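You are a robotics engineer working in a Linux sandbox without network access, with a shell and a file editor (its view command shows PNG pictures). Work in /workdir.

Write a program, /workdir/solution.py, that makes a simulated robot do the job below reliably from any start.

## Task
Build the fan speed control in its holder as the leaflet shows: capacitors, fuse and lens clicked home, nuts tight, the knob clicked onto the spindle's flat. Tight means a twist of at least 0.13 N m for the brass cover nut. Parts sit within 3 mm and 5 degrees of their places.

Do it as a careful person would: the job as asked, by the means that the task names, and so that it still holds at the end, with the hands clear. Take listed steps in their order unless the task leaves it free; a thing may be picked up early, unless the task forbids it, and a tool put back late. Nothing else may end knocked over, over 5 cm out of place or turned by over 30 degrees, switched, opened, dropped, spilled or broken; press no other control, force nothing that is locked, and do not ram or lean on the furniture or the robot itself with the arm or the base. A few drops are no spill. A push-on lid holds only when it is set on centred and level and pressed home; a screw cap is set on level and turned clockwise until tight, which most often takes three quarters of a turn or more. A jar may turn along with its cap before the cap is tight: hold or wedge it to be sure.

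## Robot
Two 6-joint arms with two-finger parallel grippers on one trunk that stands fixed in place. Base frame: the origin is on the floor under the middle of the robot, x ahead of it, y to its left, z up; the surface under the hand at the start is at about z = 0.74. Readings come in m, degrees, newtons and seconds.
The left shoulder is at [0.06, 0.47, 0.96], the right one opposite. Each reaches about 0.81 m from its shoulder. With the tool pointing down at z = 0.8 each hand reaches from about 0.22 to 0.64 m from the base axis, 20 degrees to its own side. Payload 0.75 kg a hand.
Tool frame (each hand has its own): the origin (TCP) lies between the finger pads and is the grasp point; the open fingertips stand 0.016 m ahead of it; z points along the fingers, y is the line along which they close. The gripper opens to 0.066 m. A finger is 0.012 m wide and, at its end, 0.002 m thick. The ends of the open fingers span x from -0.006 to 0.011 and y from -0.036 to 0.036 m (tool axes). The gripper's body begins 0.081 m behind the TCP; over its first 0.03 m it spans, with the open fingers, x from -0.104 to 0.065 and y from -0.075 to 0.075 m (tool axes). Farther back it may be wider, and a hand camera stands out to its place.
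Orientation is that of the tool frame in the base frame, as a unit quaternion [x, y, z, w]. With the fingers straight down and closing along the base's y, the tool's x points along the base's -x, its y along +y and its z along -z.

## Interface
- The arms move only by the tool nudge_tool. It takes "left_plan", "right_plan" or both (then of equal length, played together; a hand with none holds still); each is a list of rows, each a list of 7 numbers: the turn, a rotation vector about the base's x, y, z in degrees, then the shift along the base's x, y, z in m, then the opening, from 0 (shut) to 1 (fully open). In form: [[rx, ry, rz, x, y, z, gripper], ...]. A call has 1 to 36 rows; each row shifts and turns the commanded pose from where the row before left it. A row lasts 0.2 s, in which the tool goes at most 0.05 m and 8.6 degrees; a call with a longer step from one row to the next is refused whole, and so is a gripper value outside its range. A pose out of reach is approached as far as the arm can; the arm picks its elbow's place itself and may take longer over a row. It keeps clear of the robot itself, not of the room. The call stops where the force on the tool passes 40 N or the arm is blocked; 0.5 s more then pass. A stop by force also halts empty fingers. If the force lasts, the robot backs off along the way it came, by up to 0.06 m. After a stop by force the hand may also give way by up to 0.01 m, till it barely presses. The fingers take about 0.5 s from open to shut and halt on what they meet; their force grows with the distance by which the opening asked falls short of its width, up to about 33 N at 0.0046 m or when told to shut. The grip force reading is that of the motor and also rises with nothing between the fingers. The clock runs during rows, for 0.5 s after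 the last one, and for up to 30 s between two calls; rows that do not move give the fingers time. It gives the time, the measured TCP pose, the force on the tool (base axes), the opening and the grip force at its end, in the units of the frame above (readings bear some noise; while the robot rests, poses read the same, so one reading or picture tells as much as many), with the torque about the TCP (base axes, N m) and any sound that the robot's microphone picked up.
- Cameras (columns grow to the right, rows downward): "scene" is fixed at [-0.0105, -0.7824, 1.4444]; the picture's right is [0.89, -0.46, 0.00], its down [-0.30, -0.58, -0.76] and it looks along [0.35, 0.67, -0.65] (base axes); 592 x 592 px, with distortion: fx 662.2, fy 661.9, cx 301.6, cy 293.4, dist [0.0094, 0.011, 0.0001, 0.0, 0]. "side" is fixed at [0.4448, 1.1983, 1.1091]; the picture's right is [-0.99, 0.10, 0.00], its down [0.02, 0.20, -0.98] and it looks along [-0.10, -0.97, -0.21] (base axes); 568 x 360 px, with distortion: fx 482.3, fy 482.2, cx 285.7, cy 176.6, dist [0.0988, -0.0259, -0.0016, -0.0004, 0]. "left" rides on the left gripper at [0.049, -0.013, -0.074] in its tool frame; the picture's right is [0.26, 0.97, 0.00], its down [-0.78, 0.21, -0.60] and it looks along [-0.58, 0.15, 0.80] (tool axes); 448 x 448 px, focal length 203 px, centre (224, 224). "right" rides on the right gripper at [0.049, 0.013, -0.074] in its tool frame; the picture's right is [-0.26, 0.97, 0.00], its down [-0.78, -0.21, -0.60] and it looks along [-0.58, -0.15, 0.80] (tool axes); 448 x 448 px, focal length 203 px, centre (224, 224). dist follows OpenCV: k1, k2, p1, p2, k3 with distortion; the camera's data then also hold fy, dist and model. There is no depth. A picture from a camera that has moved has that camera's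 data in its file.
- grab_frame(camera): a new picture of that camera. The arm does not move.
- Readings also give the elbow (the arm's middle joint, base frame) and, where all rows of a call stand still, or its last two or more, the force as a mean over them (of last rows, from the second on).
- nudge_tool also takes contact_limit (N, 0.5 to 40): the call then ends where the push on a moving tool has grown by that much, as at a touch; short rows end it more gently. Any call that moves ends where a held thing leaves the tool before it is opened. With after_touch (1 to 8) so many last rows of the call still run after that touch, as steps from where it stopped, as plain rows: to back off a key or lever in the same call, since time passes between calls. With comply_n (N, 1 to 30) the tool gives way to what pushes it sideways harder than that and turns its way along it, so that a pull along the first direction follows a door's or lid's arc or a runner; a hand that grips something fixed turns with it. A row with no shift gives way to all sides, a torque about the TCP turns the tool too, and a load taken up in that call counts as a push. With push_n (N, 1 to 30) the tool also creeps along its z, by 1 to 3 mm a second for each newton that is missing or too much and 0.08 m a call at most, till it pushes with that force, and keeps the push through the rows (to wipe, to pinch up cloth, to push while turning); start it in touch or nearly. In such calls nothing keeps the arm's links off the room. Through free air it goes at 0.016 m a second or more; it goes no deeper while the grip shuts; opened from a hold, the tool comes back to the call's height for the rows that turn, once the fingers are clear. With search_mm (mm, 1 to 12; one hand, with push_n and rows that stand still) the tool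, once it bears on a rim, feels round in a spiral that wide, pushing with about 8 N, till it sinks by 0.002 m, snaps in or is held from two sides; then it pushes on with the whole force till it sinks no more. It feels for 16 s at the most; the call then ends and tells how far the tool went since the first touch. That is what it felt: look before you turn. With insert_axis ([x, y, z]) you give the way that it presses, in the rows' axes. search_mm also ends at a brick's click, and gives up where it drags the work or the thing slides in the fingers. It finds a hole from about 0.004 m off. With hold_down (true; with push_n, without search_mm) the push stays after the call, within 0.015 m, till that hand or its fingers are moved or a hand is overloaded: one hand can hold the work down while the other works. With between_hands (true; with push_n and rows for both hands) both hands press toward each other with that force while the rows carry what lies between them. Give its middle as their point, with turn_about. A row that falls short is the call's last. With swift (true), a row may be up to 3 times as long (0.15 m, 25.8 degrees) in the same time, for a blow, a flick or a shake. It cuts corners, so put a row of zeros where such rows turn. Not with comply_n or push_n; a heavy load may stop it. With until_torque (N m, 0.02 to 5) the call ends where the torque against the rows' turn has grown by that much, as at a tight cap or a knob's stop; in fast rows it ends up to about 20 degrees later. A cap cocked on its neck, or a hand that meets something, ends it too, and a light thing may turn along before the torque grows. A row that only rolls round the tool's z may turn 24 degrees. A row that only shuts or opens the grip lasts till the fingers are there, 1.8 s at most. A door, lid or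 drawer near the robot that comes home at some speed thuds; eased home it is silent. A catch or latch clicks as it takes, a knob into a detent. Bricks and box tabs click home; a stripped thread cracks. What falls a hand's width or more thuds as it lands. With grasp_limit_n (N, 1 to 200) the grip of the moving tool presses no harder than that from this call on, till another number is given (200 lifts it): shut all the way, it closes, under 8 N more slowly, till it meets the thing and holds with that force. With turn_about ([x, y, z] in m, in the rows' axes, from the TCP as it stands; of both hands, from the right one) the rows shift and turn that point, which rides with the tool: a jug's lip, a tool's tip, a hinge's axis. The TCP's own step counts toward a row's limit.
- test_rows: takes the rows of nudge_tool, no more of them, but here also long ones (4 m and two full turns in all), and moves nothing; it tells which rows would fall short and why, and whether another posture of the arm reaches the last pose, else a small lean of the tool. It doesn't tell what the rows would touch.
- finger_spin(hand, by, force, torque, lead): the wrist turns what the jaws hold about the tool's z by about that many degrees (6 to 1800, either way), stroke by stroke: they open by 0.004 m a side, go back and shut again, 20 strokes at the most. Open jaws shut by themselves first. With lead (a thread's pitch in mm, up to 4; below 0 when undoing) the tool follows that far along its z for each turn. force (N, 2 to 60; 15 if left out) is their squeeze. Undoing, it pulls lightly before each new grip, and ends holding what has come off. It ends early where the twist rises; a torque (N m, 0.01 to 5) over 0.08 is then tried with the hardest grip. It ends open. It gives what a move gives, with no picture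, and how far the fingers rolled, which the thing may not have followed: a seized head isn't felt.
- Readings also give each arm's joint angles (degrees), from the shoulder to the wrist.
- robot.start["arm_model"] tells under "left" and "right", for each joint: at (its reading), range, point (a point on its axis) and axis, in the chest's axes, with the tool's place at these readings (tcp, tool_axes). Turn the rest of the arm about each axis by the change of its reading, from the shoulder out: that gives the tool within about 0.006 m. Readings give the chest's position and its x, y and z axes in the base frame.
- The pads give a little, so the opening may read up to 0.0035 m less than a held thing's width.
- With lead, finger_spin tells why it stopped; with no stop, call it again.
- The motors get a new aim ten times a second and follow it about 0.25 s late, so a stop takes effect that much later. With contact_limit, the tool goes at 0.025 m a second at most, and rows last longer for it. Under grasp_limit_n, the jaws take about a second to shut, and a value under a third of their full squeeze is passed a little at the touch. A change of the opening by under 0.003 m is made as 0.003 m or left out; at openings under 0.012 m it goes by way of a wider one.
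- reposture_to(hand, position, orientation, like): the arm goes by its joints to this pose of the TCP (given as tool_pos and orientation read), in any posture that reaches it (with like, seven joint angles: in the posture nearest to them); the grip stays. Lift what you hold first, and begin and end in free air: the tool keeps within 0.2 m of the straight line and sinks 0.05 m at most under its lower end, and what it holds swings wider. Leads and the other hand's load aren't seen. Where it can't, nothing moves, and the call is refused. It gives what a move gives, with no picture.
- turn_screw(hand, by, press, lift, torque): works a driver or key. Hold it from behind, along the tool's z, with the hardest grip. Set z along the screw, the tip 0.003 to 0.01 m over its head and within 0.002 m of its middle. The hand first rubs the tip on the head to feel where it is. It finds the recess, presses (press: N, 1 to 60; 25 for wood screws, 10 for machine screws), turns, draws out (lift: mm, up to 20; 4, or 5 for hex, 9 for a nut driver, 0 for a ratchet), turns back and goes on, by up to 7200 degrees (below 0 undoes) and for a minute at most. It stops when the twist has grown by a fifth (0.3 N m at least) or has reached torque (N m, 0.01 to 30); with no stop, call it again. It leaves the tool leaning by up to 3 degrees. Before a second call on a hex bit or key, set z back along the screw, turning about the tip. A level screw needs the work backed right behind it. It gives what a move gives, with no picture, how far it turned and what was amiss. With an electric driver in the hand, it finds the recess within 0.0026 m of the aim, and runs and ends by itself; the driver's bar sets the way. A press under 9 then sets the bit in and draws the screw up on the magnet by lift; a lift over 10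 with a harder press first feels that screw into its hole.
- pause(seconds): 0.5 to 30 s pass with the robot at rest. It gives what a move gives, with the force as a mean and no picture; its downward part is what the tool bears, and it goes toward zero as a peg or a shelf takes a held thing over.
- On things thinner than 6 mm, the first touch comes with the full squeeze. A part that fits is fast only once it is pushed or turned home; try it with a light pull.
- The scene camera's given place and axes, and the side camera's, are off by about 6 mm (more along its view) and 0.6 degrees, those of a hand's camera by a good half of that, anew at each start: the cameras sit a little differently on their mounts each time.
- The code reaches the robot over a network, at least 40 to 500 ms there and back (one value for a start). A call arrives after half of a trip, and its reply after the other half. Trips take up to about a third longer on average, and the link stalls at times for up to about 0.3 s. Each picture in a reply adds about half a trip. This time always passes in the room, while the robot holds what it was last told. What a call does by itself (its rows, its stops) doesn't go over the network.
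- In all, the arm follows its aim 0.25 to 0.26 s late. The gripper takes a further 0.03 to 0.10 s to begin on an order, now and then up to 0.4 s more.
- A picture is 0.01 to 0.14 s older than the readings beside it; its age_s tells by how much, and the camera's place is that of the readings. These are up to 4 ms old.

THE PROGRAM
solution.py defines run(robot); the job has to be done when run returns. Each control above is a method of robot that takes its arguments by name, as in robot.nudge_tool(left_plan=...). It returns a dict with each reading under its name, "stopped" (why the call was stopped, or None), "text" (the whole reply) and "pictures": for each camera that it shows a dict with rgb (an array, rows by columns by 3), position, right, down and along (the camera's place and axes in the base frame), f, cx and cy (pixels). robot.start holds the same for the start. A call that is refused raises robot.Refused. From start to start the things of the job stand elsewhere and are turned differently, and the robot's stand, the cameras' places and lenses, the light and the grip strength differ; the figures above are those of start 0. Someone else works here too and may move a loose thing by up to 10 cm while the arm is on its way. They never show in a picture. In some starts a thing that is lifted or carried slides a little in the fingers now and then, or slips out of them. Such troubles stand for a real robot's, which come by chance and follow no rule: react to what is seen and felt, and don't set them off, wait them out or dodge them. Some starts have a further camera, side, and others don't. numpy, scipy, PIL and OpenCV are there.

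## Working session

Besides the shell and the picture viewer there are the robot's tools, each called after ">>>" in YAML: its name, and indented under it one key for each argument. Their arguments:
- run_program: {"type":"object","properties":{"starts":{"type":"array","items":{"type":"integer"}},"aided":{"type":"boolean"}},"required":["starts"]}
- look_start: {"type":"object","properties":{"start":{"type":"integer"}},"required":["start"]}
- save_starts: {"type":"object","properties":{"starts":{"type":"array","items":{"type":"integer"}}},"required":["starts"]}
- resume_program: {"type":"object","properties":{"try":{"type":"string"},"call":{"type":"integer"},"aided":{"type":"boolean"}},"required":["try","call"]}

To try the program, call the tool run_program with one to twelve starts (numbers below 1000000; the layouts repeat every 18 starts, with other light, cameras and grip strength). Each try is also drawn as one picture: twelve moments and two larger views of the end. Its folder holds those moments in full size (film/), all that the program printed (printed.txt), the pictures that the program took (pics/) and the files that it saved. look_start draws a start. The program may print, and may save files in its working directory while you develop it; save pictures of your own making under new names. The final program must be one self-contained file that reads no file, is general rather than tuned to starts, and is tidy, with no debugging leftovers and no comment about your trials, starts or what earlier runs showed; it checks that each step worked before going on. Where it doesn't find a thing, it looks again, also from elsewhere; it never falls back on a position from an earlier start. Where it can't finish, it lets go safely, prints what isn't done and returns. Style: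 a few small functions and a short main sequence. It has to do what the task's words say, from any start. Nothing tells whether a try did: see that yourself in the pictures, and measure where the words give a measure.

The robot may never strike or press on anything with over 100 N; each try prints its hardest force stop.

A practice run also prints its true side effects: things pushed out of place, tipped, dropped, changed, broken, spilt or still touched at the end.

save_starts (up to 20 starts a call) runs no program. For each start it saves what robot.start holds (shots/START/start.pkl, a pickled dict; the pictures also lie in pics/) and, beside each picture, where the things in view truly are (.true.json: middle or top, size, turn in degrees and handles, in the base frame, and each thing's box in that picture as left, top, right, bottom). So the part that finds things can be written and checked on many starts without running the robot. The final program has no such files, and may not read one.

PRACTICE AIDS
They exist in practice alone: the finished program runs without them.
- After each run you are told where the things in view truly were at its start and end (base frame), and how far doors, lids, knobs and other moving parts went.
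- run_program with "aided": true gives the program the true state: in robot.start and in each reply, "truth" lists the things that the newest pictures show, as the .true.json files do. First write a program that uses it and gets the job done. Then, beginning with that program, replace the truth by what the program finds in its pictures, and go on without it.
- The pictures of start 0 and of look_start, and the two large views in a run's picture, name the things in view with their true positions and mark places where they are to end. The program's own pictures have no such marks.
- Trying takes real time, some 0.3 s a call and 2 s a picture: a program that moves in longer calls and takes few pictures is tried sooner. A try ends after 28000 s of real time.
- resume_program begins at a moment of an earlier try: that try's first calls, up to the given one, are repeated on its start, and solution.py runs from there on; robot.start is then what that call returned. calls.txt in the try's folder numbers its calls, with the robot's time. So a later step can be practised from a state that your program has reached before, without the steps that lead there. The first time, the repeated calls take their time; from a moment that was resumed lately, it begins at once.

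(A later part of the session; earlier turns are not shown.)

```bash
cd /workdir && cat src/plan.py src/find.py
```

```text
# ---------------------------------------------------------------- choosing grasps, and stops on the table between them

HAND_HULL = Solid(np.r_[FINGERS[0].corners, FINGERS[1].corners, HAND_BODY.corners] / MM, FINGER, 999).corners
BACK_OFF, COST_PER_CARRY = 45 * MM, 1.5
# Leans of a plug, with their costs, that bring the wrist of a slanting hand nearer to its shoulder.
LEANS = [(np.eye(4), 0)] + [(turn(axis, angle), (angle / 2) ** 1.6) for angle in (2, 3.5, 5) for axis in (X, -X, -Y)]
Carry = namedtuple('Carry', 'arm grasp width opening pick target last')


def lift_for(part):
    return max(35 * MM, part.entry + 12 * MM)


def stops_for(room, part, now, rests):
    """Poses on the table with room round them: near where the part is now, and near the base on both sides."""
    spots = np.dstack([CHART, np.full(CHART.shape[:2], TABLE_Z)])
    gaps = np.min([shape.distance(apply(inverse(T), spots + 6 * MM * Z)).clip(None, .03)
                   for name, (shape, T) in room.things.items() if name not in (part.name, 'table')], 0).astype(np.float32)
    wishes = [apply(now, part.shape.middle)]
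    wishes += [apply(room.pose_of('base'), np.array([-.115, y, 0])) for y in (0, -.05, .05, -.12, .12, -.22, .22)]
    distances = np.linalg.norm(CHART - np.array(wishes)[:, None, None, :2], axis=-1) + 9 * (room.inland < 35 * MM)
    stops, half = [], int(np.linalg.norm(part.shape.high - part.shape.middle) / CHART_STEP) + 1
    for rest in rests:
        for yaw in range(0, 1 if part.round and abs(rest[2, 2]) > .99 else 360, 15):
            T, footprint = part.resting(turn(Z, yaw) @ rest, 0 * Z), np.zeros((2 * half + 1,) * 2, np.uint8)
            corners = np.int32(apply(T, part.shape.corners)[:, 1::-1] / CHART_STEP + half + .5)
            free = cv2.erode(gaps, cv2.fillConvexPoly(footprint, cv2.convexHull(corners), 1))
            costs = (distances - free + 9 * (free < 7 * MM)).reshape(len(wishes), -1)
            stops += [shift(spots.reshape(-1, 3)[k]) @ T for k in set(costs.argmin(1)[costs.min(1) < 1])]
    return stops


def reach_costs(arm, part, stands, last=False):
    """Rough cost of each twin and grasp for the part at each of the poses, seeing only the table and the joints.
    At the last pose the camera should look steeply down, and the shoulder needs some way left to press with,
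    the elbow to make up for a load that droops."""
    grasps, widths, _, fitting = part.grasps
    twins = stands[:, None] @ part.twins
    ups = np.einsum('sti,gij->stgj', twins[..., 2, :], grasps).astype(np.float32)
    costs = np.full(ups.shape[:-1], np.inf, np.float32)
    index = np.nonzero((ups[..., 2] < -.45) & (np.abs(ups[..., 1]) < .6))
    up = ups[index]
    lowest = (up[:, :3] @ np.float32(HAND_HULL.T)).min(1) + up[:, 3] - np.abs(up[:, 1]) * widths[index[2]] / 2
    index = tuple(k[lowest > TABLE_Z + .5 * MM] for k in index)
    tools = twins[index[:2]] @ grasps[index[2]]
    q, slant = arm.joints(tools), 1 + tools[:, 2, :3] @ arm.mount[:3, 2]
    stretch = part.clicks * (q[:, 1] - 64).clip(0) / 2 + swings(part.shape) * (52 - q[:, 2]).clip(0) / 4
    costs[index] = strain(q) + 2 * np.abs(tools[:, 2, 1]) + (slant + stretch if last else .3 * slant)
    return np.where(fitting | (not last), costs, np.inf)


def room_cost(room, arm, part, tool, width, last=False):
    """Cost of the lack of room for coming to this tool pose and rising from it, and the opening to come with."""
    rise, spares = (part.entry + 12 * MM, [(5, 0)]) if last else (lift_for(part), [(7, .4), (13, .1), (20, 0)])
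    q = arm.joints(np.array([tool @ shift(-share * BACK_OFF * Z) for share in (0, .2, .5, 1)]
                            + [shift(share * rise * Z) @ tool for share in (.3, .6, 1)]))
    if not np.isfinite(strain(q)).all() or np.abs(q - q[0]).max() > 45:
        return np.inf, width
    options = [(np.inf, width)]
    for spare, cost in spares:
        opening = min(width + spare * MM, FULL_WIDTH)
        for count in (1, len(q)):
            gap = room.clearance(arm, q[:count], opening, ignore=[part.name], far=8 * MM).min()
            if gap < .3 * MM:
                return min(options)
        options.append((cost + 1.5 * np.exp(-gap / (1.5 * MM)), opening))
    return min(options)


def cheapest_chain(costs, grasp_costs, count):
    """The cheapest carries, as (arm, grasp, from, to), from the first pose to one beyond the count; and their cost."""
    value, choices = np.where(np.arange(costs.shape[1]) < count, np.inf, 0).astype(np.float32), []
    for _ in range(4):
        onward = costs + value[:, None]
        total = costs + (onward.min(1) + grasp_costs + COST_PER_CARRY)[:, None]
        choices.append((onward, total))
        value = np.minimum(value, total.min((0, 2)))
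        if np.isfinite(value[0]) and len(choices) > 1:
            break
    chain, here = [], 0
    while np.isfinite(value[0]) and here < count:
        onward, total = choices.pop()
        arm, grasp = np.unravel_index(total[:, here].argmin(), total[:, here].shape)
        chain.append((arm, grasp, here, onward[arm, :, grasp].argmin()))
        here = chain[-1][3]
    return chain, value[0]


def grasp_costs_for(room, part):
    """What speaks against each grasp itself; those like one that has failed cost more."""
    grasps, _, costs, _ = part.grasps
    for failed in room.failed_grasps[part.name]:
        costs = costs + 1.2 * np.exp(-(turn_apart(part.twins, inverse(failed), inverse(grasps)) / 30) ** 2)
    return costs


def plan_carries(room, part, stands, goal):
    """The first carry of the cheapest chain over these poses to the goal that has room everywhere, and the chain's
    cost. A plug straightens itself in its sockets, so it may lean a little for the sake of reach."""
    (grasps, widths, _, _), grasp_costs = part.grasps, grasp_costs_for(room, part)
    leans, lean_costs = (np.array(column) for column in zip(*(LEANS if part in PLUGS else LEANS[:1])))
    tips = shift(goal[:3, 3] - part.entry * Z)
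    goals, count = tips @ leans @ inverse(tips) @ goal, len(stands)
    costs = np.array([np.r_[reach_costs(arm, part, stands), reach_costs(arm, part, goals, True)] for arm in room.arms])
    costs[:, count:] += lean_costs[:, None, None]
    stands = np.r_[stands, goals]
    useful = np.flatnonzero((np.isfinite(costs).any(2).sum(1) > 1).any(0))
    costs, checked = costs[..., useful], {}
    least = costs.min(2)
    while len(useful):
        chain, total = cheapest_chain(least, np.float32(grasp_costs[useful]), count)
        if not chain:
            break
        ends = [(a, s, costs[a, s, :, g].argmin(), g) for a, g, *pair in chain for s in pair]
        if all(end in checked for end in ends):
            (a, g, _, target), (tool, opening) = chain[0], checked[ends[0]]
            return Carry(room.arms[a], grasps[useful[g]], widths[useful[g]], opening, tool,
                         stands[target] @ part.twins[ends[1][2]], target >= count), total
        for a, s, t, g in [end for end in (ends[0], *ends[::-1]) if end not in checked][:1]:
            tool = stands[s] @ part.twins[t] @ grasps[useful[g]]
            cost, opening = room_cost(room, room.arms[a], part, tool, widths[useful[g]], s >= count)
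            checked[a, s, t, g] = tool, opening
            costs[a, s, t, g] += cost
            least[a, s, g] = costs[a, s, :, g].min()
    return None, np.inf


def next_carry(room, part, goal):
    """Take the part straight to its goal if that is easy, else by way of the table; None if neither will do."""
    now = room.pose_of(part.name)
    carry, cost = plan_carries(room, part, now[None], goal)
    if cost < 2 * COST_PER_CARRY + 1.5:
        return carry
    stops = [stop for stop in stops_for(room, part, now, part.stops)
             if np.linalg.norm(stop[:3, 3] - now[:3, 3]) > .02 or turn_apart(part.twins, now, stop) > 10]
    return plan_carries(room, part, np.array([now, *stops]), goal)[0]


def any_carry(room, part):
    """Any way to lift the part, or None. The fingers may come askew, as they turn the part when they shut."""
    now, (grasps, widths) = room.pose_of(part.name), part.grasps[:2]
    turns = np.array([angles for angles in product(range(-36, 37, 12), repeat=3) if np.linalg.norm(angles) < 37])
    middle, askew = shift(apply(now, part.shape.middle)), np.linalg.norm(turns, axis=1)
    stands = middle @ pose(Rotation.from_rotvec(turns, degrees=True).as_matrix()) @ inverse(middle) @ now
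    costs = np.array([[reach_costs(arm, part, T[None])[0] for T in stands] for arm in room.arms])
    costs += grasp_costs_for(room, part) + askew[:, None, None] / 8
    for a, s, t, g in np.argwhere(np.isfinite(costs))[np.argsort(costs[np.isfinite(costs)])][:5000]:
        tool = stands[s] @ part.twins[t] @ grasps[g]
        cost, opening = room_cost(room, room.arms[a], part, tool, widths[g] + askew[s] / 6 * MM)
        if np.isfinite(cost) and part.hand_gaps(inverse(now) @ tool[None], np.array([opening - 6 * MM]))[0] > MM:
            return Carry(room.arms[a], grasps[g], widths[g], opening, tool, None, False)
    return None


def free_stop(room, arm, part):
    """A pose on the table, or just over it, at which the arm can let go of the part as it holds it."""
    now = arm.tool @ arm.load[1]
    options = []
    for rests, extra in ((part.stops + part.rests[1:], 0), ([pose(now[:3, :3])], 3)):
        targets = (np.array(stops_for(room, part, now, rests))[:, None] @ part.twins).reshape(-1, 4, 4)
        tools = targets @ inverse(arm.load[1])
        lowest = (tools[:, 2, :3] @ HAND_HULL.T).min(1) + tools[:, 2, 3] - np.abs(tools[:, 2, 1]) * (arm.width / 2 + 4 * MM)
        drops = (TABLE_Z + MM - lowest).clip(0)
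        costs = extra + strain(arm.joints(tools)) + 400 * drops + np.linalg.norm(step_between(arm.tool, tools), axis=1) / 3
        options += [(cost, shift(drop * Z) @ target) for cost, drop, target in zip(costs, drops, targets) if cost < 12]
    roomy = (target for _, target in sorted(options, key=lambda option: option[0])
             if np.isfinite(room_cost(room, arm, part, target @ inverse(arm.load[1]), arm.width)[0]))
    for target in islice(roomy, 0, 24, 3):
        if room.route(arm, arm.joints(shift(25 * MM * Z) @ target @ inverse(arm.load[1]))) is not None:
            return target
    raise Setback(f'there is no room to set the {part.name} down')


# ---------------------------------------------------------------- finding the parts

RANDOM = np.random.default_rng(0)


def map_furniture(room, views):
    """Find the table's outline, the leaflet and the parts board."""
    base = room.pose_of('base')
    green = cv2.morphologyEx(np.uint8(chart(views, [TABLE], TABLE_Z)[..., 0] > .4), cv2.MORPH_OPEN, np.ones((4, 4)))
    outline = cv2.approxPolyDP(cv2.convexHull(cv2.findNonZero(green)), 1, True)[:, 0]
    top = cv2.fillConvexPoly(0 * green, cv2.convexHull(outline), 1)
    room.inland = cv2.distanceTransform(np.pad(top, 1), cv2.DIST_L2, 5)[1:-1, 1:-1] * CHART_STEP
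    yaw = np.degrees(np.arctan2(base[1, 0], base[0, 0]))
    ahead, across = np.moveaxis((CHART - base[:2, 3]) @ base[:2, :2], -1, 0)
    behind = (ahead > .03) * np.exp(-(across / .7) ** 2)
    guess, _ = spot(room.prepare(views), LEAFLET_FOOT, (TABLE,), TABLE_Z, yaw + np.arange(-8, 9), behind)
    leaflet = refine(views, LEAFLET, guess, spread((6, 8, .3), (.1, .1, 1)), (9, 6, 4, 2)).pose
    table = Shape([Solid([(*CHART[i, j] / MM, z) for j, i in outline for z in (-30, -4)], TABLE, 999)])
    room.things.update(leaflet=(LEAFLET, leaflet), wall=(WALL, leaflet), table=(table, shift(TABLE_Z * Z)))
    guess, match = spot(room.prepare(views), TRAY, (WOOD,), TRAY_Z, range(-90, 90, 3), top)
    fits = [refine(views, TRAY, guess @ turn(Z, half), spread((5, 5, 1), (.2, .2, 2)), (7, 4, 2, 1.5)) for half in (0, 180)]
    if match > .25:
        room.things['tray'] = (TRAY, max(fits, key=lambda fit: fit.share).pose)


def colour_evidence(views, part):
    """For each view and paint of the part, a picture that is above 0 for that paint and below 0 against it."""
    evidence = []
    for view in views:
        strange, maps = view.strangeness(), {}
        for paint in set(part.shape.patches[2]) - {BARE}:
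            like = np.maximum(view.likeness(paint), .5 * strange) - .35
            maps[paint] = np.where(view.unexplained(paint) > 0, like, np.minimum(like, .5 * strange) - .1).astype(np.float32)
        evidence.append(maps)
    return evidence


def colour_match(views, evidence, part, poses):
    """For each pose, how much of the part's surface shows its paints, beside a part of its mean size that all does."""
    points, normals, paints = part.shape.patches
    placed, gain = apply(poses, points), 0
    weights = np.where((paints == STEEL) & (part.paint != STEEL), .4, 1)
    for view, maps in zip(views, evidence):
        eye = unit(apply(inverse(poses), view.camera[:3, 3][None])[:, 0] - part.shape.middle)
        areas, pixels = np.maximum(eye @ normals.T, 0) * weights, view.project(placed)
        areas *= view.inside(pixels)
        for paint, picture in maps.items():
            gain = gain + (areas[:, paints == paint] * sample(picture, pixels[:, paints == paint])).sum(1)
    return gain / (len(views) * .65 * (np.linalg.norm(normals, axis=1) @ weights) / 4)


def rough_poses(views, evidence, part, poses, count, level):
    """Move the poses about, level or freely, till they match the colours; gives the best few and their matches."""
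    poses, middle = poses @ shift(part.shape.middle), shift(-part.shape.middle)
    size = np.linalg.norm(part.shape.high - part.shape.middle)
    scale = np.r_[[3 * MM + size / 10] * 2, np.array([3 * MM, .15, .15]) * (not level), .15]
    for shrink in np.geomspace(1, .15, 10):
        steps = RANDOM.normal(size=(len(poses), 8 + 200 // len(poses), 6)) * scale * shrink
        steps[:, 0] = 0
        turns = Rotation.from_rotvec(steps[..., 3:].reshape(-1, 3)).as_matrix().reshape(steps.shape[:2] + (3, 3))
        trials = pose(turns @ poses[:, None, :3, :3], poses[:, None, :3, 3] + steps[..., :3])
        lowest = (trials[..., 2, :3] @ (part.shape.corners - part.shape.middle).T).min(-1) + trials[..., 2, 3]
        trials[..., 2, 3] += np.maximum(TABLE_Z - MM - lowest, 0)
        scores = colour_match(views, evidence, part, trials.reshape(-1, 4, 4) @ middle).reshape(trials.shape[:2])
        poses, scores = trials[np.arange(len(poses)), scores.argmax(1)], scores.max(1)
        keep = distinct(part, poses, scores)[:max(count, int(len(poses) * .7))]
        poses, scores = poses[keep], scores[keep]
    return poses[:count] @ middle, scores[:count]


def resting_poses(room, part, rest, place):
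    """The part at rest, turned all ways, with its first solid above the place and on whatever is there."""
    below = [thing for name, thing in room.things.items() if name in ('tray', 'base', 'contact disc', 'cover') and name != part.name]
    eye = np.r_[place[:2], 1]
    depths = cast(below, eye, unit(np.array([(x, y, -.25) for x, y in product((-4 * MM, 0, 4 * MM), repeat=2)])))[0]
    T = part.resting(rest, np.r_[0, 0, max(1 - np.median(depths), TABLE_Z)])
    return shift(eye - Z) @ turn(Z, np.arange(0, 360, 20)) @ shift(-apply(T, part.shape.middles[0]) * [1, 1, 0]) @ T


def distinct(part, poses, scores):
    """Indices of the poses, best first, without those that are turned nearly like a better one."""
    keep = []
    for k in np.argsort(-scores):
        if not keep or turn_apart(part.look_alikes, poses[k], poses[keep]).min() > 18:
            keep.append(k)
    return keep


def turn_apart(twins, T, others):
    """Degrees between a pose and others, at the twin that is nearest."""
    traces = np.einsum('tij,...ij->...t', (T @ twins)[:, :3, :3], others[..., :3, :3])
    return np.degrees(np.arccos(np.clip((traces.max(-1) - 1) / 2, -1, 1)))


def views_of(views, point, count):
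    """The views that show the point best."""
    def merit(view):
        eye = view.camera[:3, 3]
        distance, ((depth,), (paint,)) = np.linalg.norm(point - eye), cast(view.hiders, eye, unit(point - eye)[None])
        hidden = paint in (FINGER, BACKDROP) and depth < distance + 10 * MM
        return (view.inside(view.project(point), 15) and not hidden) / distance
    return [view for view in sorted(views, key=merit, reverse=True)[:count] if merit(view)]


def candidates(room, views, part):
    """Where the views show something like the part: (match, pose), best first."""
    room.prepare(views, part.name)
    size = np.sqrt(np.prod(np.sort(part.shape.high - part.shape.low)[1:])) / CHART_STEP / 3
    peaks = []
    for height in (TABLE_Z, TRAY_Z, BASE_Z):
        top = min(apply(part.resting(part.rests[0], height * Z), part.shape.solids[0].corners)[:, 2].max(), height + .04)
        like = chart(views, [part.paint], .7 * top + .3 * height)[..., 0] * (room.inland > 0)
        score = cv2.GaussianBlur(like, (0, 0), size) - .7 * cv2.GaussianBlur(like, (0, 0), 2.5 * size)
        peaks += [(score[i, j], *CHART[i, j], height) for i, j in np.argwhere((score == cv2.dilate(score, np.ones((7, 7)))) & (score > .02))]
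    found, places = [], []
    for score, *place in sorted(peaks, reverse=True):
        near = views_of(views, np.array(place), 4)
        if near and len(found) < 4 and score > .35 * max(peaks)[0] and all(np.linalg.norm(np.subtract(place, other)[:2]) > .018 for other in places):
            starts = np.concatenate([resting_poses(room, part, rest, place) for rest in part.rests[:2]])
            poses, scores = rough_poses(near, colour_evidence(near, part), part, starts, 1, True)
            found.append((scores[0], poses[0]))
            places.append(place)
    return sorted(found, key=lambda find: -find[0])


def line_evidence(views, part, T):
    """How well the part's thin lines (pins, pointer) stand out where this pose shows them; below 0 if they don't."""
    total = 0.
    for view, (start, end) in product(views, part.lines):
        points, eye = apply(T, np.linspace(start, end, 6)), view.camera[:3, 3]
        pixels, distance = view.project(points), np.linalg.norm(points - eye, axis=1)
        scale = view.focal / distance.mean()
        across = unit(pixels[-1] - pixels[0]) @ [[0, 1], [-1, 0]] * scale * MM
        seen = view.inside(pixels) & (cast(view.hiders + [(part.shape, T)], eye, view.rays(pixels))[0] > distance - 2.5 * MM)
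        profile = np.sqrt(sample(view.rgb, pixels[:, None] + np.arange(-3, 3.1, .5)[:, None] * across))
        if seen.sum() > 2:
            profile = profile[seen].mean(0)
            ridge = np.minimum(*[np.linalg.norm(profile[4:9] - flank, axis=1) for flank in (profile[:5], profile[8:])]).max()
            total += (min(ridge, 3) - .8) * np.linalg.norm(pixels[-1] - pixels[0]) / np.linalg.norm(end - start) / 1500
    return total


def off_place(room, part, T):
    """How far this pose of the part is from its place: to the side and upward in m, and turned in degrees."""
    home = room.pose_of('base') @ part.place
    way = apply(T, part.shape.middle) - apply(home, part.shape.middle)
    tilt = np.degrees(np.arccos(np.clip((part.twins[:, 2, 2] * T[2, 2]).max(), -1, 1)))
    return np.linalg.norm(way[:2]), way[2], tilt if part.round else turn_apart(part.twins, T, home)


def unrest(room, part, T):
    """A penalty for a pose that floats, sinks into something, leans on nothing or is an unusual one to rest in."""
    if off_place(room, part, T)[0] < 4 * MM:
        return 0
    points = apply(T, part.shape.skin_points)
    gaps = [points[:, 2].min() - TABLE_Z] + [shape.distance(apply(inverse(U), points)).min()
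                                             for name, (shape, U) in room.things.items() if name not in (part.name, 'table')]
    first, second = np.sort(gaps)[:2] / MM
    lean = min(np.linalg.norm((part.twins[:, :3, :3] @ T[2, :3]) - rest[2, :3], axis=1).min() for rest in part.rests)
    unusual = min(abs(T[2, 2] - part.rests[0][2, 2]), 1.5) * (part.paint != COIL)
    return min(.03 * max(abs(first) - 1, 0), .2) + min(lean, .1) * (.3 + (second > 3)) + .05 * unusual


def fit_part(room, views, part, guess):
    """The pose near the guess that best matches edges and colours in the views, and how well it does."""
    evidence, place = colour_evidence(room.prepare(views, part.name), part), apply(guess, part.shape.middles[0])
    level, free, reaches = spread((4, 4, .5), (.5, .5, 12)), spread(4, 12), (7, 5, 3, 2, 1.5)
    fits, middle = [], shift(part.shape.middles[0])
    if off_place(room, part, guess)[0] < 4 * MM:
        fits.append(refine(views, part.shape, guess, free, reaches))
    for rest in part.rests:
        poses = rough_poses(views, evidence, part, resting_poses(room, part, rest, place), 2, True)[0]
        fits += [refine(views, part.shape, T, level, reaches) for T in poses]
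    leans = pose(Rotation.from_rotvec(RANDOM.normal(size=(54, 3)) * [.5, .5, 0]).as_matrix(), place + 3 * MM * Z) @ shift(-place)
    starts = leans @ np.tile(resting_poses(room, part, part.rests[0], place), (3, 1, 1))
    fits += [refine(views, part.shape, T, free, reaches) for T in rough_poses(views, evidence, part, starts, 5, False)[0]]
    if part.pointed:
        pointed = [max(fit.pose @ turn(Z, np.arange(0, 360, 8)), key=lambda T: line_evidence(views, part, T)) for fit in fits]
        fits = [refine(views, part.shape, T, free if k else level, reaches[1:]) for k, T in enumerate(pointed)]
    length = np.median([fit.length for fit in fits]) + 2
    match = lambda fit: colour_match(views, evidence, part, fit.pose[None])[0]
    merit = lambda fit: ((fit.share - .3) * fit.length / length + .3 * match(fit) - unrest(room, part, fit.pose)
                         + .03 * line_evidence(views, part, fit.pose))
    best = max(fits, key=merit)
    if len(part.twins) > 1:
        others = [best.pose @ middle @ turn(axis, 180) @ inverse(middle) for axis in (X, Y)]
    elif part.pointed:
        others = []
    else:
        others = best.pose @ middle @ turn(Z, np.arange(20, 360, 20)) @ inverse(middle)
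        others = others[np.argsort(-colour_match(views, evidence, part, others))[:6]]
    prior = free if unrest(room, part, best.pose) > .02 else level
    best = max([best] + [refine(views, part.shape, T, prior, reaches[1:]) for T in others], key=merit)
    return best.pose, best.share, match(best)


def find_among(room, views, part, leeway):
    """Poses at which the views show the part, best first; only those whose colours match within the leeway of the best."""
    found = candidates(room, views, part)
    fits = [fit_part(room, views_of(views, apply(T, part.shape.middle), 4) or views, part, T)
            for match, T in found if match > max(found[0][0] - leeway, 0)]
    report('find', part.name, [(round(float(f[1]), 2), round(float(f[2]), 2)) for f in fits])
    return [T for T, share, match in sorted(fits, key=lambda fit: -fit[1] - .5 * fit[2]) if share > .33 and match > .1]


def nearest_arm(room, point):
    return min(room.arms, key=lambda arm: np.linalg.norm(point - arm.shoulder))


def beside(room, part, within):
    """The names of the things that come this near the part, nearest first."""
    points = apply(room.pose_of(part.name), part.shape.skin_points)
    gaps = {name: shape.distance(apply(inverse(T), points)).min() for name, (shape, T) in room.things.items() if name != part.name}
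    return sorted((name for name in gaps if gaps[name] < within), key=gaps.get)


def loose_beside(room, part, within):
    return [other for name in beside(room, part, within) for other in PARTS if other.name == name and name not in room.fitted]


def see_neighbours(room, views, part):
    """Correct the poses of what lies round the part by these close views of it."""
    for name in beside(room, part, 35 * MM):
        if name == 'tray' or name in {other.name for other in PARTS} - room.fitted:
            shape, T = room.things[name]
            fit = refine(room.prepare(views, name), shape, T, spread((3, 3, .05), (.01, .01, 1.5)), (9, 6, 4, 2, 1.5))
            report('neighbour', name, fit.share, fit.length, mmdeg(step_between(T, fit.pose)))
            if fit.share > .45:
                room.things[name] = (shape, fit.pose)


def inspect(room, part, least_share=.33):
    """Look at the part from close by and from three sides; False if it isn't where it was."""
    guess, views = room.pose_of(part.name), []
    middle, size = apply(guess, part.shape.middle), np.linalg.norm(part.shape.high - part.shape.middle)
    for extra in (.02, 0, 0):
        arm = nearest_arm(room, middle)
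        arm.opening = FULL_WIDTH
        view = look_at(room, arm, middle, .115 + size * .8 + extra, views, -.3)
        views += [view] if view else []
    if not views:
        return False
    T, share, match = fit_part(room, views, part, guess)
    if np.linalg.norm(apply(T, part.shape.middle) - middle) > 8 * MM:
        T, share, match = max([(T, share, match), fit_part(room, views, part, T)], key=lambda fit: fit[1])
    report('inspect', part.name, len(views), share, match, views=views, part=part, T=T)
    if share < least_share or match < .13 and off_place(room, part, T)[0] > 4 * MM:
        return False
    sunk = TABLE_Z - apply(T, part.shape.corners)[:, 2].min()
    room.things[part.name] = (part.shape, shift(max(sunk, 0) * Z) @ T)
    see_neighbours(room, views, part)
    return True


def search(room, part, views):
    """Inspect what looks like the part in these views, till it is found."""
    for T in find_among(room, views, part, .5):
        room.things[part.name] = (part.shape, T)
        if inspect(room, part):
            return True
        del room.things[part.name]
    return False


def locate(room, part):
    """Make sure where the part is: look where it was, then round about, then all over the table."""
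    if part.name in room.things:
        if inspect(room, part, .42):
            return
        middle = apply(room.things.pop(part.name)[1], part.shape.middle) * [1, 1, 0] + TRAY_Z * Z
        with room.careful():
            views = [look_at(room, nearest_arm(room, middle + step), middle + step, .22)
                     for step in .06 * np.array([-X, Y, X, -Y])]
        if search(room, part, [view for view in views if view]):
            return
    with room.careful():
        views = survey(room, room.arms[0]) + survey(room, room.arms[1])
    if not search(room, part, views):
        raise Setback(f'the {part.name} is not to be seen')
```

```bash
cd /workdir && cat src/arm.py src/room.py
```

```text
# ---------------------------------------------------------------- one arm: readings, calibration and moves

FULL_WIDTH = .0659
# Degrees by which a joint's command must lead it: against sag, and against friction in the way it moves.
SAG, SAG_PER_LOAD = np.array([0, -.14, 0, 0, .05, 0]), np.array([0, -.135, -.165, -.9, -.85, 0])
FRICTION, FRICTION_PER_LOAD = np.array([.26, .09, .05, .25, .2, .4]), np.array([0, .087, .12, 0, 0, 0])
USUAL_LAG = np.array([.3, .25, .35, .6, .5, .9])
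COMPLIANCE = np.array([1.3, .22, .25, .6, .6, 4.])  # degrees for each N m
# Likely size of each calibration term: joint offsets, shoulder shift, camera shift and camera turn.
CALIBRATION_SPREAD = np.r_[1, 1, 1, 3.5, 3, 3, [8 * MM] * 3, [.6 * MM] * 3, [.004] * 3]


class Setback(Exception):
    """A step did not work."""


class Arm:
    def __init__(self, robot, side):
        self.robot, self.side, self.sign = robot, side, 1 if side == 'left' else -1
        self.shoulder = np.add(robot.start['arm_model'][side]['point'][1], robot.start['chest position'])
        self.calibration, self.sightings = np.zeros(15), []
        self.opening, self.load, self.table_colour, self.heard = FULL_WIDTH, None, None, ''
        self.read(robot.start)
        self.aim, self.ways = self.q, np.ones(6)
        self.mount = inverse(self.reported) @ camera_pose(robot.start['pictures'][side])

    def read(self, reply):
        """Take in a reply; the joint angles are sharpened by the finer readings of the tool's pose."""
        get = lambda name: np.array(reply[f'{self.side}_{name}'], float)
        self.reported = pose(Rotation.from_quat(get('orientation')).as_matrix(), get('tool_pos'))
        q = get('joint angles')[[0, 1, 3, 4, 5, 6]] * [-self.sign, 1, 1, -self.sign, 1, -self.sign]
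        weight = np.repeat([1 / (.06 * MM), 1 / .0008], 3)
        slope = np.radians(jacobian(self.shoulder, q)) * weight[:, None]
        miss = step_between(chain(self.shoulder, q)[6], self.reported) * weight
        self.q = q + np.linalg.solve(slope.T @ slope + np.eye(6) / .04 ** 2, slope.T @ miss)
        self.width, self.force, self.torque = float(get('gripper_width')), get('force'), get('torque')
        self.heard += reply.get('heard', '')
        self.trouble = reply['stopped'] or next((key for key in reply if 'out of reach' in key or 'leant on' in key), None)

    def frames(self, q, calibration=None):
        terms = self.calibration if calibration is None else calibration
        return chain(self.shoulder + terms[6:9], q + terms[:6])

    @property
    def tool(self):
        return self.frames(self.q)[6]

    def camera(self, q, calibration=None):
        terms = self.calibration if calibration is None else calibration
        return self.frames(q, terms)[6] @ nudged(self.mount, terms[9:])

    def joints(self, T):
        return joints_for(self.shoulder + self.calibration[6:9], T) - self.calibration[:6]

    @property
    def clicked(self):
        """Whether something has snapped home since the last grasp."""
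        return 'snap' in self.heard

    @property
    def load_swings(self):
        return self.load is not None and swings(self.load[0])

    def levelled(self, path):
        """The path with the load kept as level as the joints allow."""
        tools = self.frames(path)[6]
        ups = (tools @ self.load[1])[:, :3, 2]
        ramp = np.linspace(0, 8, len(path))[:, None]
        upright = Rotation.from_rotvec(np.cross(ups, Z) * np.minimum(ramp, ramp[::-1]).clip(0, 1)).as_matrix()
        level = self.joints(pose(upright @ tools[:, :3, :3], tools[:, :3, 3]))
        return level.clip(np.minimum(JOINT_LOW, path), np.maximum(JOINT_HIGH, path))

    def recalibrate(self, base, base_spread):
        """Fit the calibration to all sightings of the base; gives the base's pose, corrected within its spread."""
        q, seen, trust = (np.array(part) for part in zip(*self.sightings))
        roots = np.swapaxes(np.linalg.cholesky(trust), 1, 2)
        placed = lambda scaled: base @ shift(np.r_[scaled[15:17], 0] * base_spread) @ turn(Z, scaled[17] * base_spread * 300)

        def misses(scaled):
            steps = step_between(placed(scaled), self.camera(q, scaled[:15] * CALIBRATION_SPREAD) @ seen)
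            errors = (roots @ steps[..., None])[..., 0]
            return np.r_[(errors / (1 + (errors ** 2).sum(1, keepdims=True) / 25) ** .25).ravel(), scaled]

        best = least_squares(misses, np.r_[self.calibration / CALIBRATION_SPREAD, 0, 0, 0]).x
        self.calibration = best[:15] * CALIBRATION_SPREAD
        return placed(best)

    def look(self):
        reply = self.robot.grab_frame(camera=self.side)
        self.heard += reply.get('heard', '')
        fingers = fingers_at(self.tool, self.width, FINGER_MASKS)
        view = View(reply['pictures'][self.side], self.camera(self.q), fingers, self.table_colour)
        self.table_colour = view.table_colour
        return view

    def lead(self, q, ways):
        """How far the command must lead the joints at q while they move in the given ways."""
        load = gravity_load(self.shoulder, q)
        return SAG + SAG_PER_LOAD * load + ways * (FRICTION + FRICTION_PER_LOAD * np.abs(load))

    def command(self, aims, **options):
        """Send the joint commands as rows of tool steps."""
        aims = cut_into_rows(self.shoulder, self.aim, cut_into_rows(self.shoulder, self.aim, np.clip(aims, *JOINT_STOPS)))
        for first in range(0, len(aims), 36):
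            batch = np.array([self.aim, *aims[first:first + 36]])
            poses = chain(self.shoulder, batch)[6]
            steps = step_between(poses[:-1], poses[1:])
            rows = np.c_[np.degrees(steps[:, 3:]), steps[:, :3], np.full(len(steps), self.opening / FULL_WIDTH)]
            self.read(self.robot.nudge_tool(**{f'{self.side}_plan': rows.tolist()}, **options))
            self.aim = batch[-1]
            if self.trouble:
                self.aim = self.q
                raise Setback(f'the {self.side} arm met with trouble: {self.trouble}')

    def follow(self, path, speed=1., free=True):
        """Pass through the joint angles of the path, slowing toward its end. The robot's own idea of the commanded
        pose drifts under load, so an unusual lag of a free hand at the end is put down to that."""
        points = np.array([self.q, *path])
        lengths = np.r_[0, np.cumsum(row_lengths(self.shoulder, points))] / speed
        count = int(lengths[-1] * 1.3 + 2)
        shares = np.sin(np.linspace(0, np.pi / 2, count + 1)[1:] * .8) / np.sin(np.pi * .4)
        rows = np.array([np.interp(shares * lengths[-1], lengths + np.arange(len(points)) * 1e-9, joint)
                         for joint in points.T]).T
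        rows[-1], ways, turning_point = points[-1], [], self.q
        for q in rows:
            moved = np.abs(q - turning_point) > .04
            self.ways = np.where(moved, np.sign(q - turning_point), self.ways)
            turning_point = np.where(moved, q, turning_point)
            ways.append(self.ways)
        aims = rows + self.lead(rows, np.array(ways))
        self.command([*aims, aims[-1]])
        if free:
            lag = rows[-1] - self.q
            self.aim = self.aim - lag + lag.clip(-USUAL_LAG, USUAL_LAG)

    def line_to(self, T):
        """Joint angles along the straight way from here to the tool pose T."""
        start, step = self.tool, step_between(self.tool, T)
        count = int(max(np.linalg.norm(step[:3]) / (8 * MM), np.linalg.norm(step[3:]) / .08)) + 1
        return self.joints(np.array([nudged(start, step * (k + 1) / count) for k in range(count)]))

    def glide(self, T, speed=.3):
        self.follow(self.line_to(T), speed)

    def slope(self, point):
        """Shift of a point of the tool, and its turn, for each radian of each joint."""
        slope = jacobian(self.shoulder, self.q + self.calibration[:6])
        slope[:3] -= cross_matrix(self.tool[:3, :3] @ point) @ slope[3:]
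        return slope

    def grip(self, width, **options):
        self.opening = np.clip(width, 0, FULL_WIDTH)
        self.command([self.aim] * 3, **options)

    def pull(self, point, poses):
        """Go to the poses without slowing; gives the twist that is then felt about the vertical at the point."""
        q = self.joints(poses)
        self.ways = np.where(np.abs(q[-1] - self.q) > .04, np.sign(q[-1] - self.q), self.ways)
        self.command(q + self.lead(q, self.ways))
        return self.torque[2] + np.cross(self.tool[:3, 3] - point, self.force)[2]


class Stroke:
    """A short way straight down to a tool pose. Gone again it ends much alike, despite the joints' friction,
    so the aim can be corrected by what a point of the tool missed."""

    LENGTH = 11 * MM

    def __init__(self, arm, T, point):
        self.arm, self.point, self.end = arm, point, shift(3.5 * MM * Z) @ T
        self.q, self.depth = arm.joints(self.end), None
        line = self.offsets([-self.LENGTH])[0]
        if self.q[2] + line[2] < JOINT_STOPS[0][2]:
            raise Setback(f'the {arm.side} arm does not reach so far')
        self.out = np.copysign(np.maximum(np.abs(line), [0, 0, 0, .7, .7, 0]), line)
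        self.out[np.abs(self.out) < .25] = 0
        arm.follow([*arm.line_to(shift(self.LENGTH * Z) @ self.end)[:-1], self.q + self.out], .3)

    def offsets(self, depths):
        return self.arm.joints(shift(-np.outer(depths, Z)) @ self.end) - self.arm.joints(self.end)

    def aims(self, offsets, way):
        self.arm.ways = np.where(self.out, way * np.sign(self.out), self.arm.ways)
        return self.q + offsets + self.arm.lead(self.q, self.arm.ways)

    def go(self, depth=0., force=0.):
        """Draw back, unless already there, and come in; then on by the depth, and press with the force."""
        rows = []
        if self.depth is not None:
            rows += list(self.aims(self.offsets(np.arange(self.depth, 0, -3 * MM)), 1)) if self.depth else []
            rows += list(self.aims(np.outer([.3, .7, 1, 1], self.out), 1))
        rows += list(self.aims(np.outer([.75, .52, .33, .18, .07, 0], self.out), -1))
        self.depth = 0.
        self.press(depth, force, rows)

    def press(self, depth, force, rows=()):
        """From where the last stroke ended go on to this depth, and bring the downward force to this one."""
        push = -COMPLIANCE * force * self.arm.slope(self.point)[2]
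        if rows:
            rows = [*rows, *self.aims(self.offsets(np.linspace(0, depth, int(depth / MM) + 2)[1:]), -1)]
            rows += list(rows[-1] + np.outer([.3, .6, 1], push)) if force else []
        else:
            rows = list(np.linspace(self.arm.aim, self.aims(self.offsets([depth]), -1)[0] + push, 6)[1:])
        self.depth = depth
        self.arm.command(rows + rows[-1:] * 2)

    def miss(self, T):
        return step_between(self.arm.tool @ shift(self.point), T @ shift(self.point))

    def correct(self, step):
        """Move the aim by this step; joints that take no part in the stroke move only if they must."""
        weight = np.repeat([1 / (.15 * MM), 1 / .01], 3)
        slope, cost = np.radians(self.arm.slope(self.point)) * weight[:, None], np.where(self.out, .3, 4.)
        for _ in range(2):
            move = np.linalg.solve(slope.T @ slope + np.diag(cost ** 2), slope.T @ (step * weight))
            stuck = (self.out == 0) & (np.abs(move) < .2)
            cost[stuck] = 1e3
        self.arm.ways = np.where((self.out == 0) & ~stuck, np.sign(move), self.arm.ways)
        self.q = self.q + move

    def reach(self, T, within, tries=5):
        """Repeat the stroke till the point ends within so many mm of where the pose T has it."""
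        for k in range(tries):
            self.go()
            miss = self.miss(T)
            report('stroke', mmdeg(miss))
            if self.arm.force[2] > 20:
                raise Setback(f'the {self.arm.side} hand comes down on something')
            near = np.linalg.norm(miss[:3] / within) < MM and np.linalg.norm(miss[3:]) < .025
            self.correct(miss * (.4 if near else .7 if k else .95))
            if near:
                break


def swings(shape):
    """Whether a thing is large enough to turn in the fingers by its own weight."""
    return shape.radii.max() > .06


def row_lengths(shoulder, points):
    """How many rows at full speed each step between the joint angles takes."""
    poses = chain(shoulder, points)[6]
    steps = step_between(poses[:-1], poses[1:])
    return np.max([np.linalg.norm(steps[:, :3], axis=1) / .04, np.linalg.norm(steps[:, 3:], axis=1) / .13,
                   np.abs(np.diff(points, axis=0)).max(1) / 9], axis=0)


def cut_into_rows(shoulder, start, aims):
    points = np.array([start, *aims])
    counts = (row_lengths(shoulder, points) / 1.05).astype(int) + 1
    return np.concatenate([np.linspace(a, b, n + 1)[1:] for a, b, n in zip(points, points[1:], counts)])


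def camera_pose(picture):
    left, _, right = np.linalg.svd(np.transpose([picture[axis] for axis in ('right', 'down', 'along')]))
    return pose(left @ right, picture['position'])


# ---------------------------------------------------------------- what stands where, and ways round it

TABLE_Z, BASE_Z, TRAY_Z = .74, .7595, .752
FINGER_SKINS = [np.r_[Shape(finger.solids[:1]).skin(3.5), Shape(finger.solids[1:]).skin(8)] for finger in FINGERS]
BODY_SKIN = HAND_BODY.skin(13)
UNEXPLORED = Shape([block((0, 1000), (-1000, 1000), (0, 75), TABLE, 500)])
WALL = Shape([block((121, 300), (-900, 900), (0, 900), BACKDROP, 500)])


class Room:
    def __init__(self, robot):
        self.arms = [Arm(robot, 'right'), Arm(robot, 'left')]
        self.things, self.inland = {'stand': (STAND, np.eye(4))}, None
        self.fitted, self.screwed, self.failed_grasps = set(), {}, {part.name: [] for part in PARTS}

    def pose_of(self, name):
        return self.things[name][1]

    @contextmanager
    def careful(self):
        """Keep well above the table while it isn't known what stands on it."""
        self.things['unexplored'] = (UNEXPLORED, shift(TABLE_Z * Z))
        try:
            yield
        finally:
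            del self.things['unexplored']

    @contextmanager
    def trying(self, part, grasp):
        """Remember the grasp if what is done with it fails."""
        try:
            yield
        except Setback:
            self.failed_grasps[part.name].append(grasp)
            raise

    def prepare(self, views, *left_out):
        """Tell the views which things they should show, except those left out."""
        for view in views:
            things = [thing for name, thing in self.things.items() if name not in left_out + ('unexplored',)]
            view.expect(things, BACKDROP if 'table' in self.things else TABLE)
        return views

    def clearance(self, arm, q, width, load=None, ignore=(), far=.025):
        """Least distance, up to far, from the hand, its forearm and its load to all else, for each set of joints."""
        frames = arm.frames(np.atleast_2d(q))
        skins = [skin + side * width / 2 * Y for skin, side in zip(FINGER_SKINS, (-1, 1))] + [BODY_SKIN]
        local = np.concatenate(skins + ([apply(load[1], load[0].skin_points)] if load else []))
        forearm = apply(frames[2], np.outer([.15, .2, .25, .3], Z))
        points = np.concatenate([apply(frames[6], local), forearm], 1).reshape(-1, 3)
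        slack = np.tile(np.r_[np.interp(-local[:, 2], [.02, .08], [0, 3 * MM]), [.035] * 4], len(forearm))
        distance, floor = np.minimum(points[:, 2] - TABLE_Z - slack, far), points[:, 2] - slack - far
        for name, (shape, T) in self.things.items():
            if name not in ignore and name != 'table':
                corners = apply(T, shape.corners)
                near = np.flatnonzero(floor < corners[:, 2].max())
                for k, (low, high) in enumerate(zip(corners.min(0)[:2], corners.max(0))):
                    near = near[np.abs(points[near, k] - (low + high) / 2) < (high - low) / 2 + slack[near] + far]
                gaps = shape.distance(apply(inverse(T), points[near]), slack[near] + far) - slack[near]
                distance[near] = np.minimum(distance[near], gaps)
        return distance.reshape(len(forearm), -1).min(1)

    def route(self, arm, goal):
        """Joint angles that lead to the goal clear of everything, or None. Less room will do near its ends."""
        check = lambda q: self.clearance(arm, q, arm.opening if arm.load is None else arm.width, arm.load)
        ends = np.array([arm.q, goal])
        if (goal != goal.clip(*JOINT_STOPS)).any():
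            return None
        end_room, end_points = check(ends), arm.frames(ends)[6][:, :3, 3]
        for ample in 14 * MM, 6 * MM:
            for path in detours(arm, ends):
                away = np.linalg.norm(arm.frames(path)[6][:, None, :3, 3] - end_points, axis=2)
                needed = np.minimum((end_room - 2 * MM + .2 * away).min(1), ample)
                if (check(path[::4]) >= needed[::4]).all() and (check(path) >= needed).all():
                    return path
        return None

    def travel(self, arm, goal):
        path = self.route(arm, goal)
        if path is None:
            raise Setback(f'no free way for the {arm.side} arm')
        arm.follow(path, 1. if arm.load is None else .45 if arm.load_swings else .7)

    def park(self, arm):
        self.travel(arm, arm.joints(hand_pose([.26, .42 * arm.sign, 1.02], -15 * arm.sign)))

    def take_turn(self, arm):
        """Clear the other arm out of the way."""
        other = self.arms[arm is self.arms[0]]
        if other.tool[1, 3] * other.sign < .38 or other.tool[2, 3] < .98:
            self.park(other)


def detours(arm, ends):
    """Paths between two sets of joint angles, ever more lifted, tucked in and drawn back at their ends."""
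    pairs = lambda *values: sorted(product(values, repeat=2), key=sum)
    for back, tuck, lift in product(pairs(0, .06), (0, .5, 1), pairs(0, 7, 15, 28, 45)):
        drawn = arm.joints(shift(np.outer(back, .6 * Z - X)) @ arm.frames(ends)[6]).clip(*JOINT_STOPS)
        drawn = np.where(np.abs(drawn - ends).max(1, keepdims=True) < 60, drawn, ends)
        vias = drawn - np.outer(lift, np.eye(6)[1])
        vias[:, 1:3] += tuck * ([-15, 115] - vias[:, 1:3])
        corners = np.array([ends[0], drawn[0], *vias, drawn[1], ends[1]])
        path = np.concatenate([np.linspace(a, b, int(n * 4) + 2)[1:] for a, b, n in
                               zip(corners, corners[1:], row_lengths(arm.shoulder, corners))])
        path = arm.levelled(path) if arm.load_swings else path
        if np.abs(np.diff(path, axis=0)).max() < 15:
            yield path


def strain(q):
    """How near joint angles come to their limits; infinite beyond them."""
    margin = np.minimum(q - JOINT_LOW, JOINT_HIGH - q)
    return np.where(margin.min(-1) > 0, np.exp(-margin.clip(0) / 10).sum(-1), np.inf)
```

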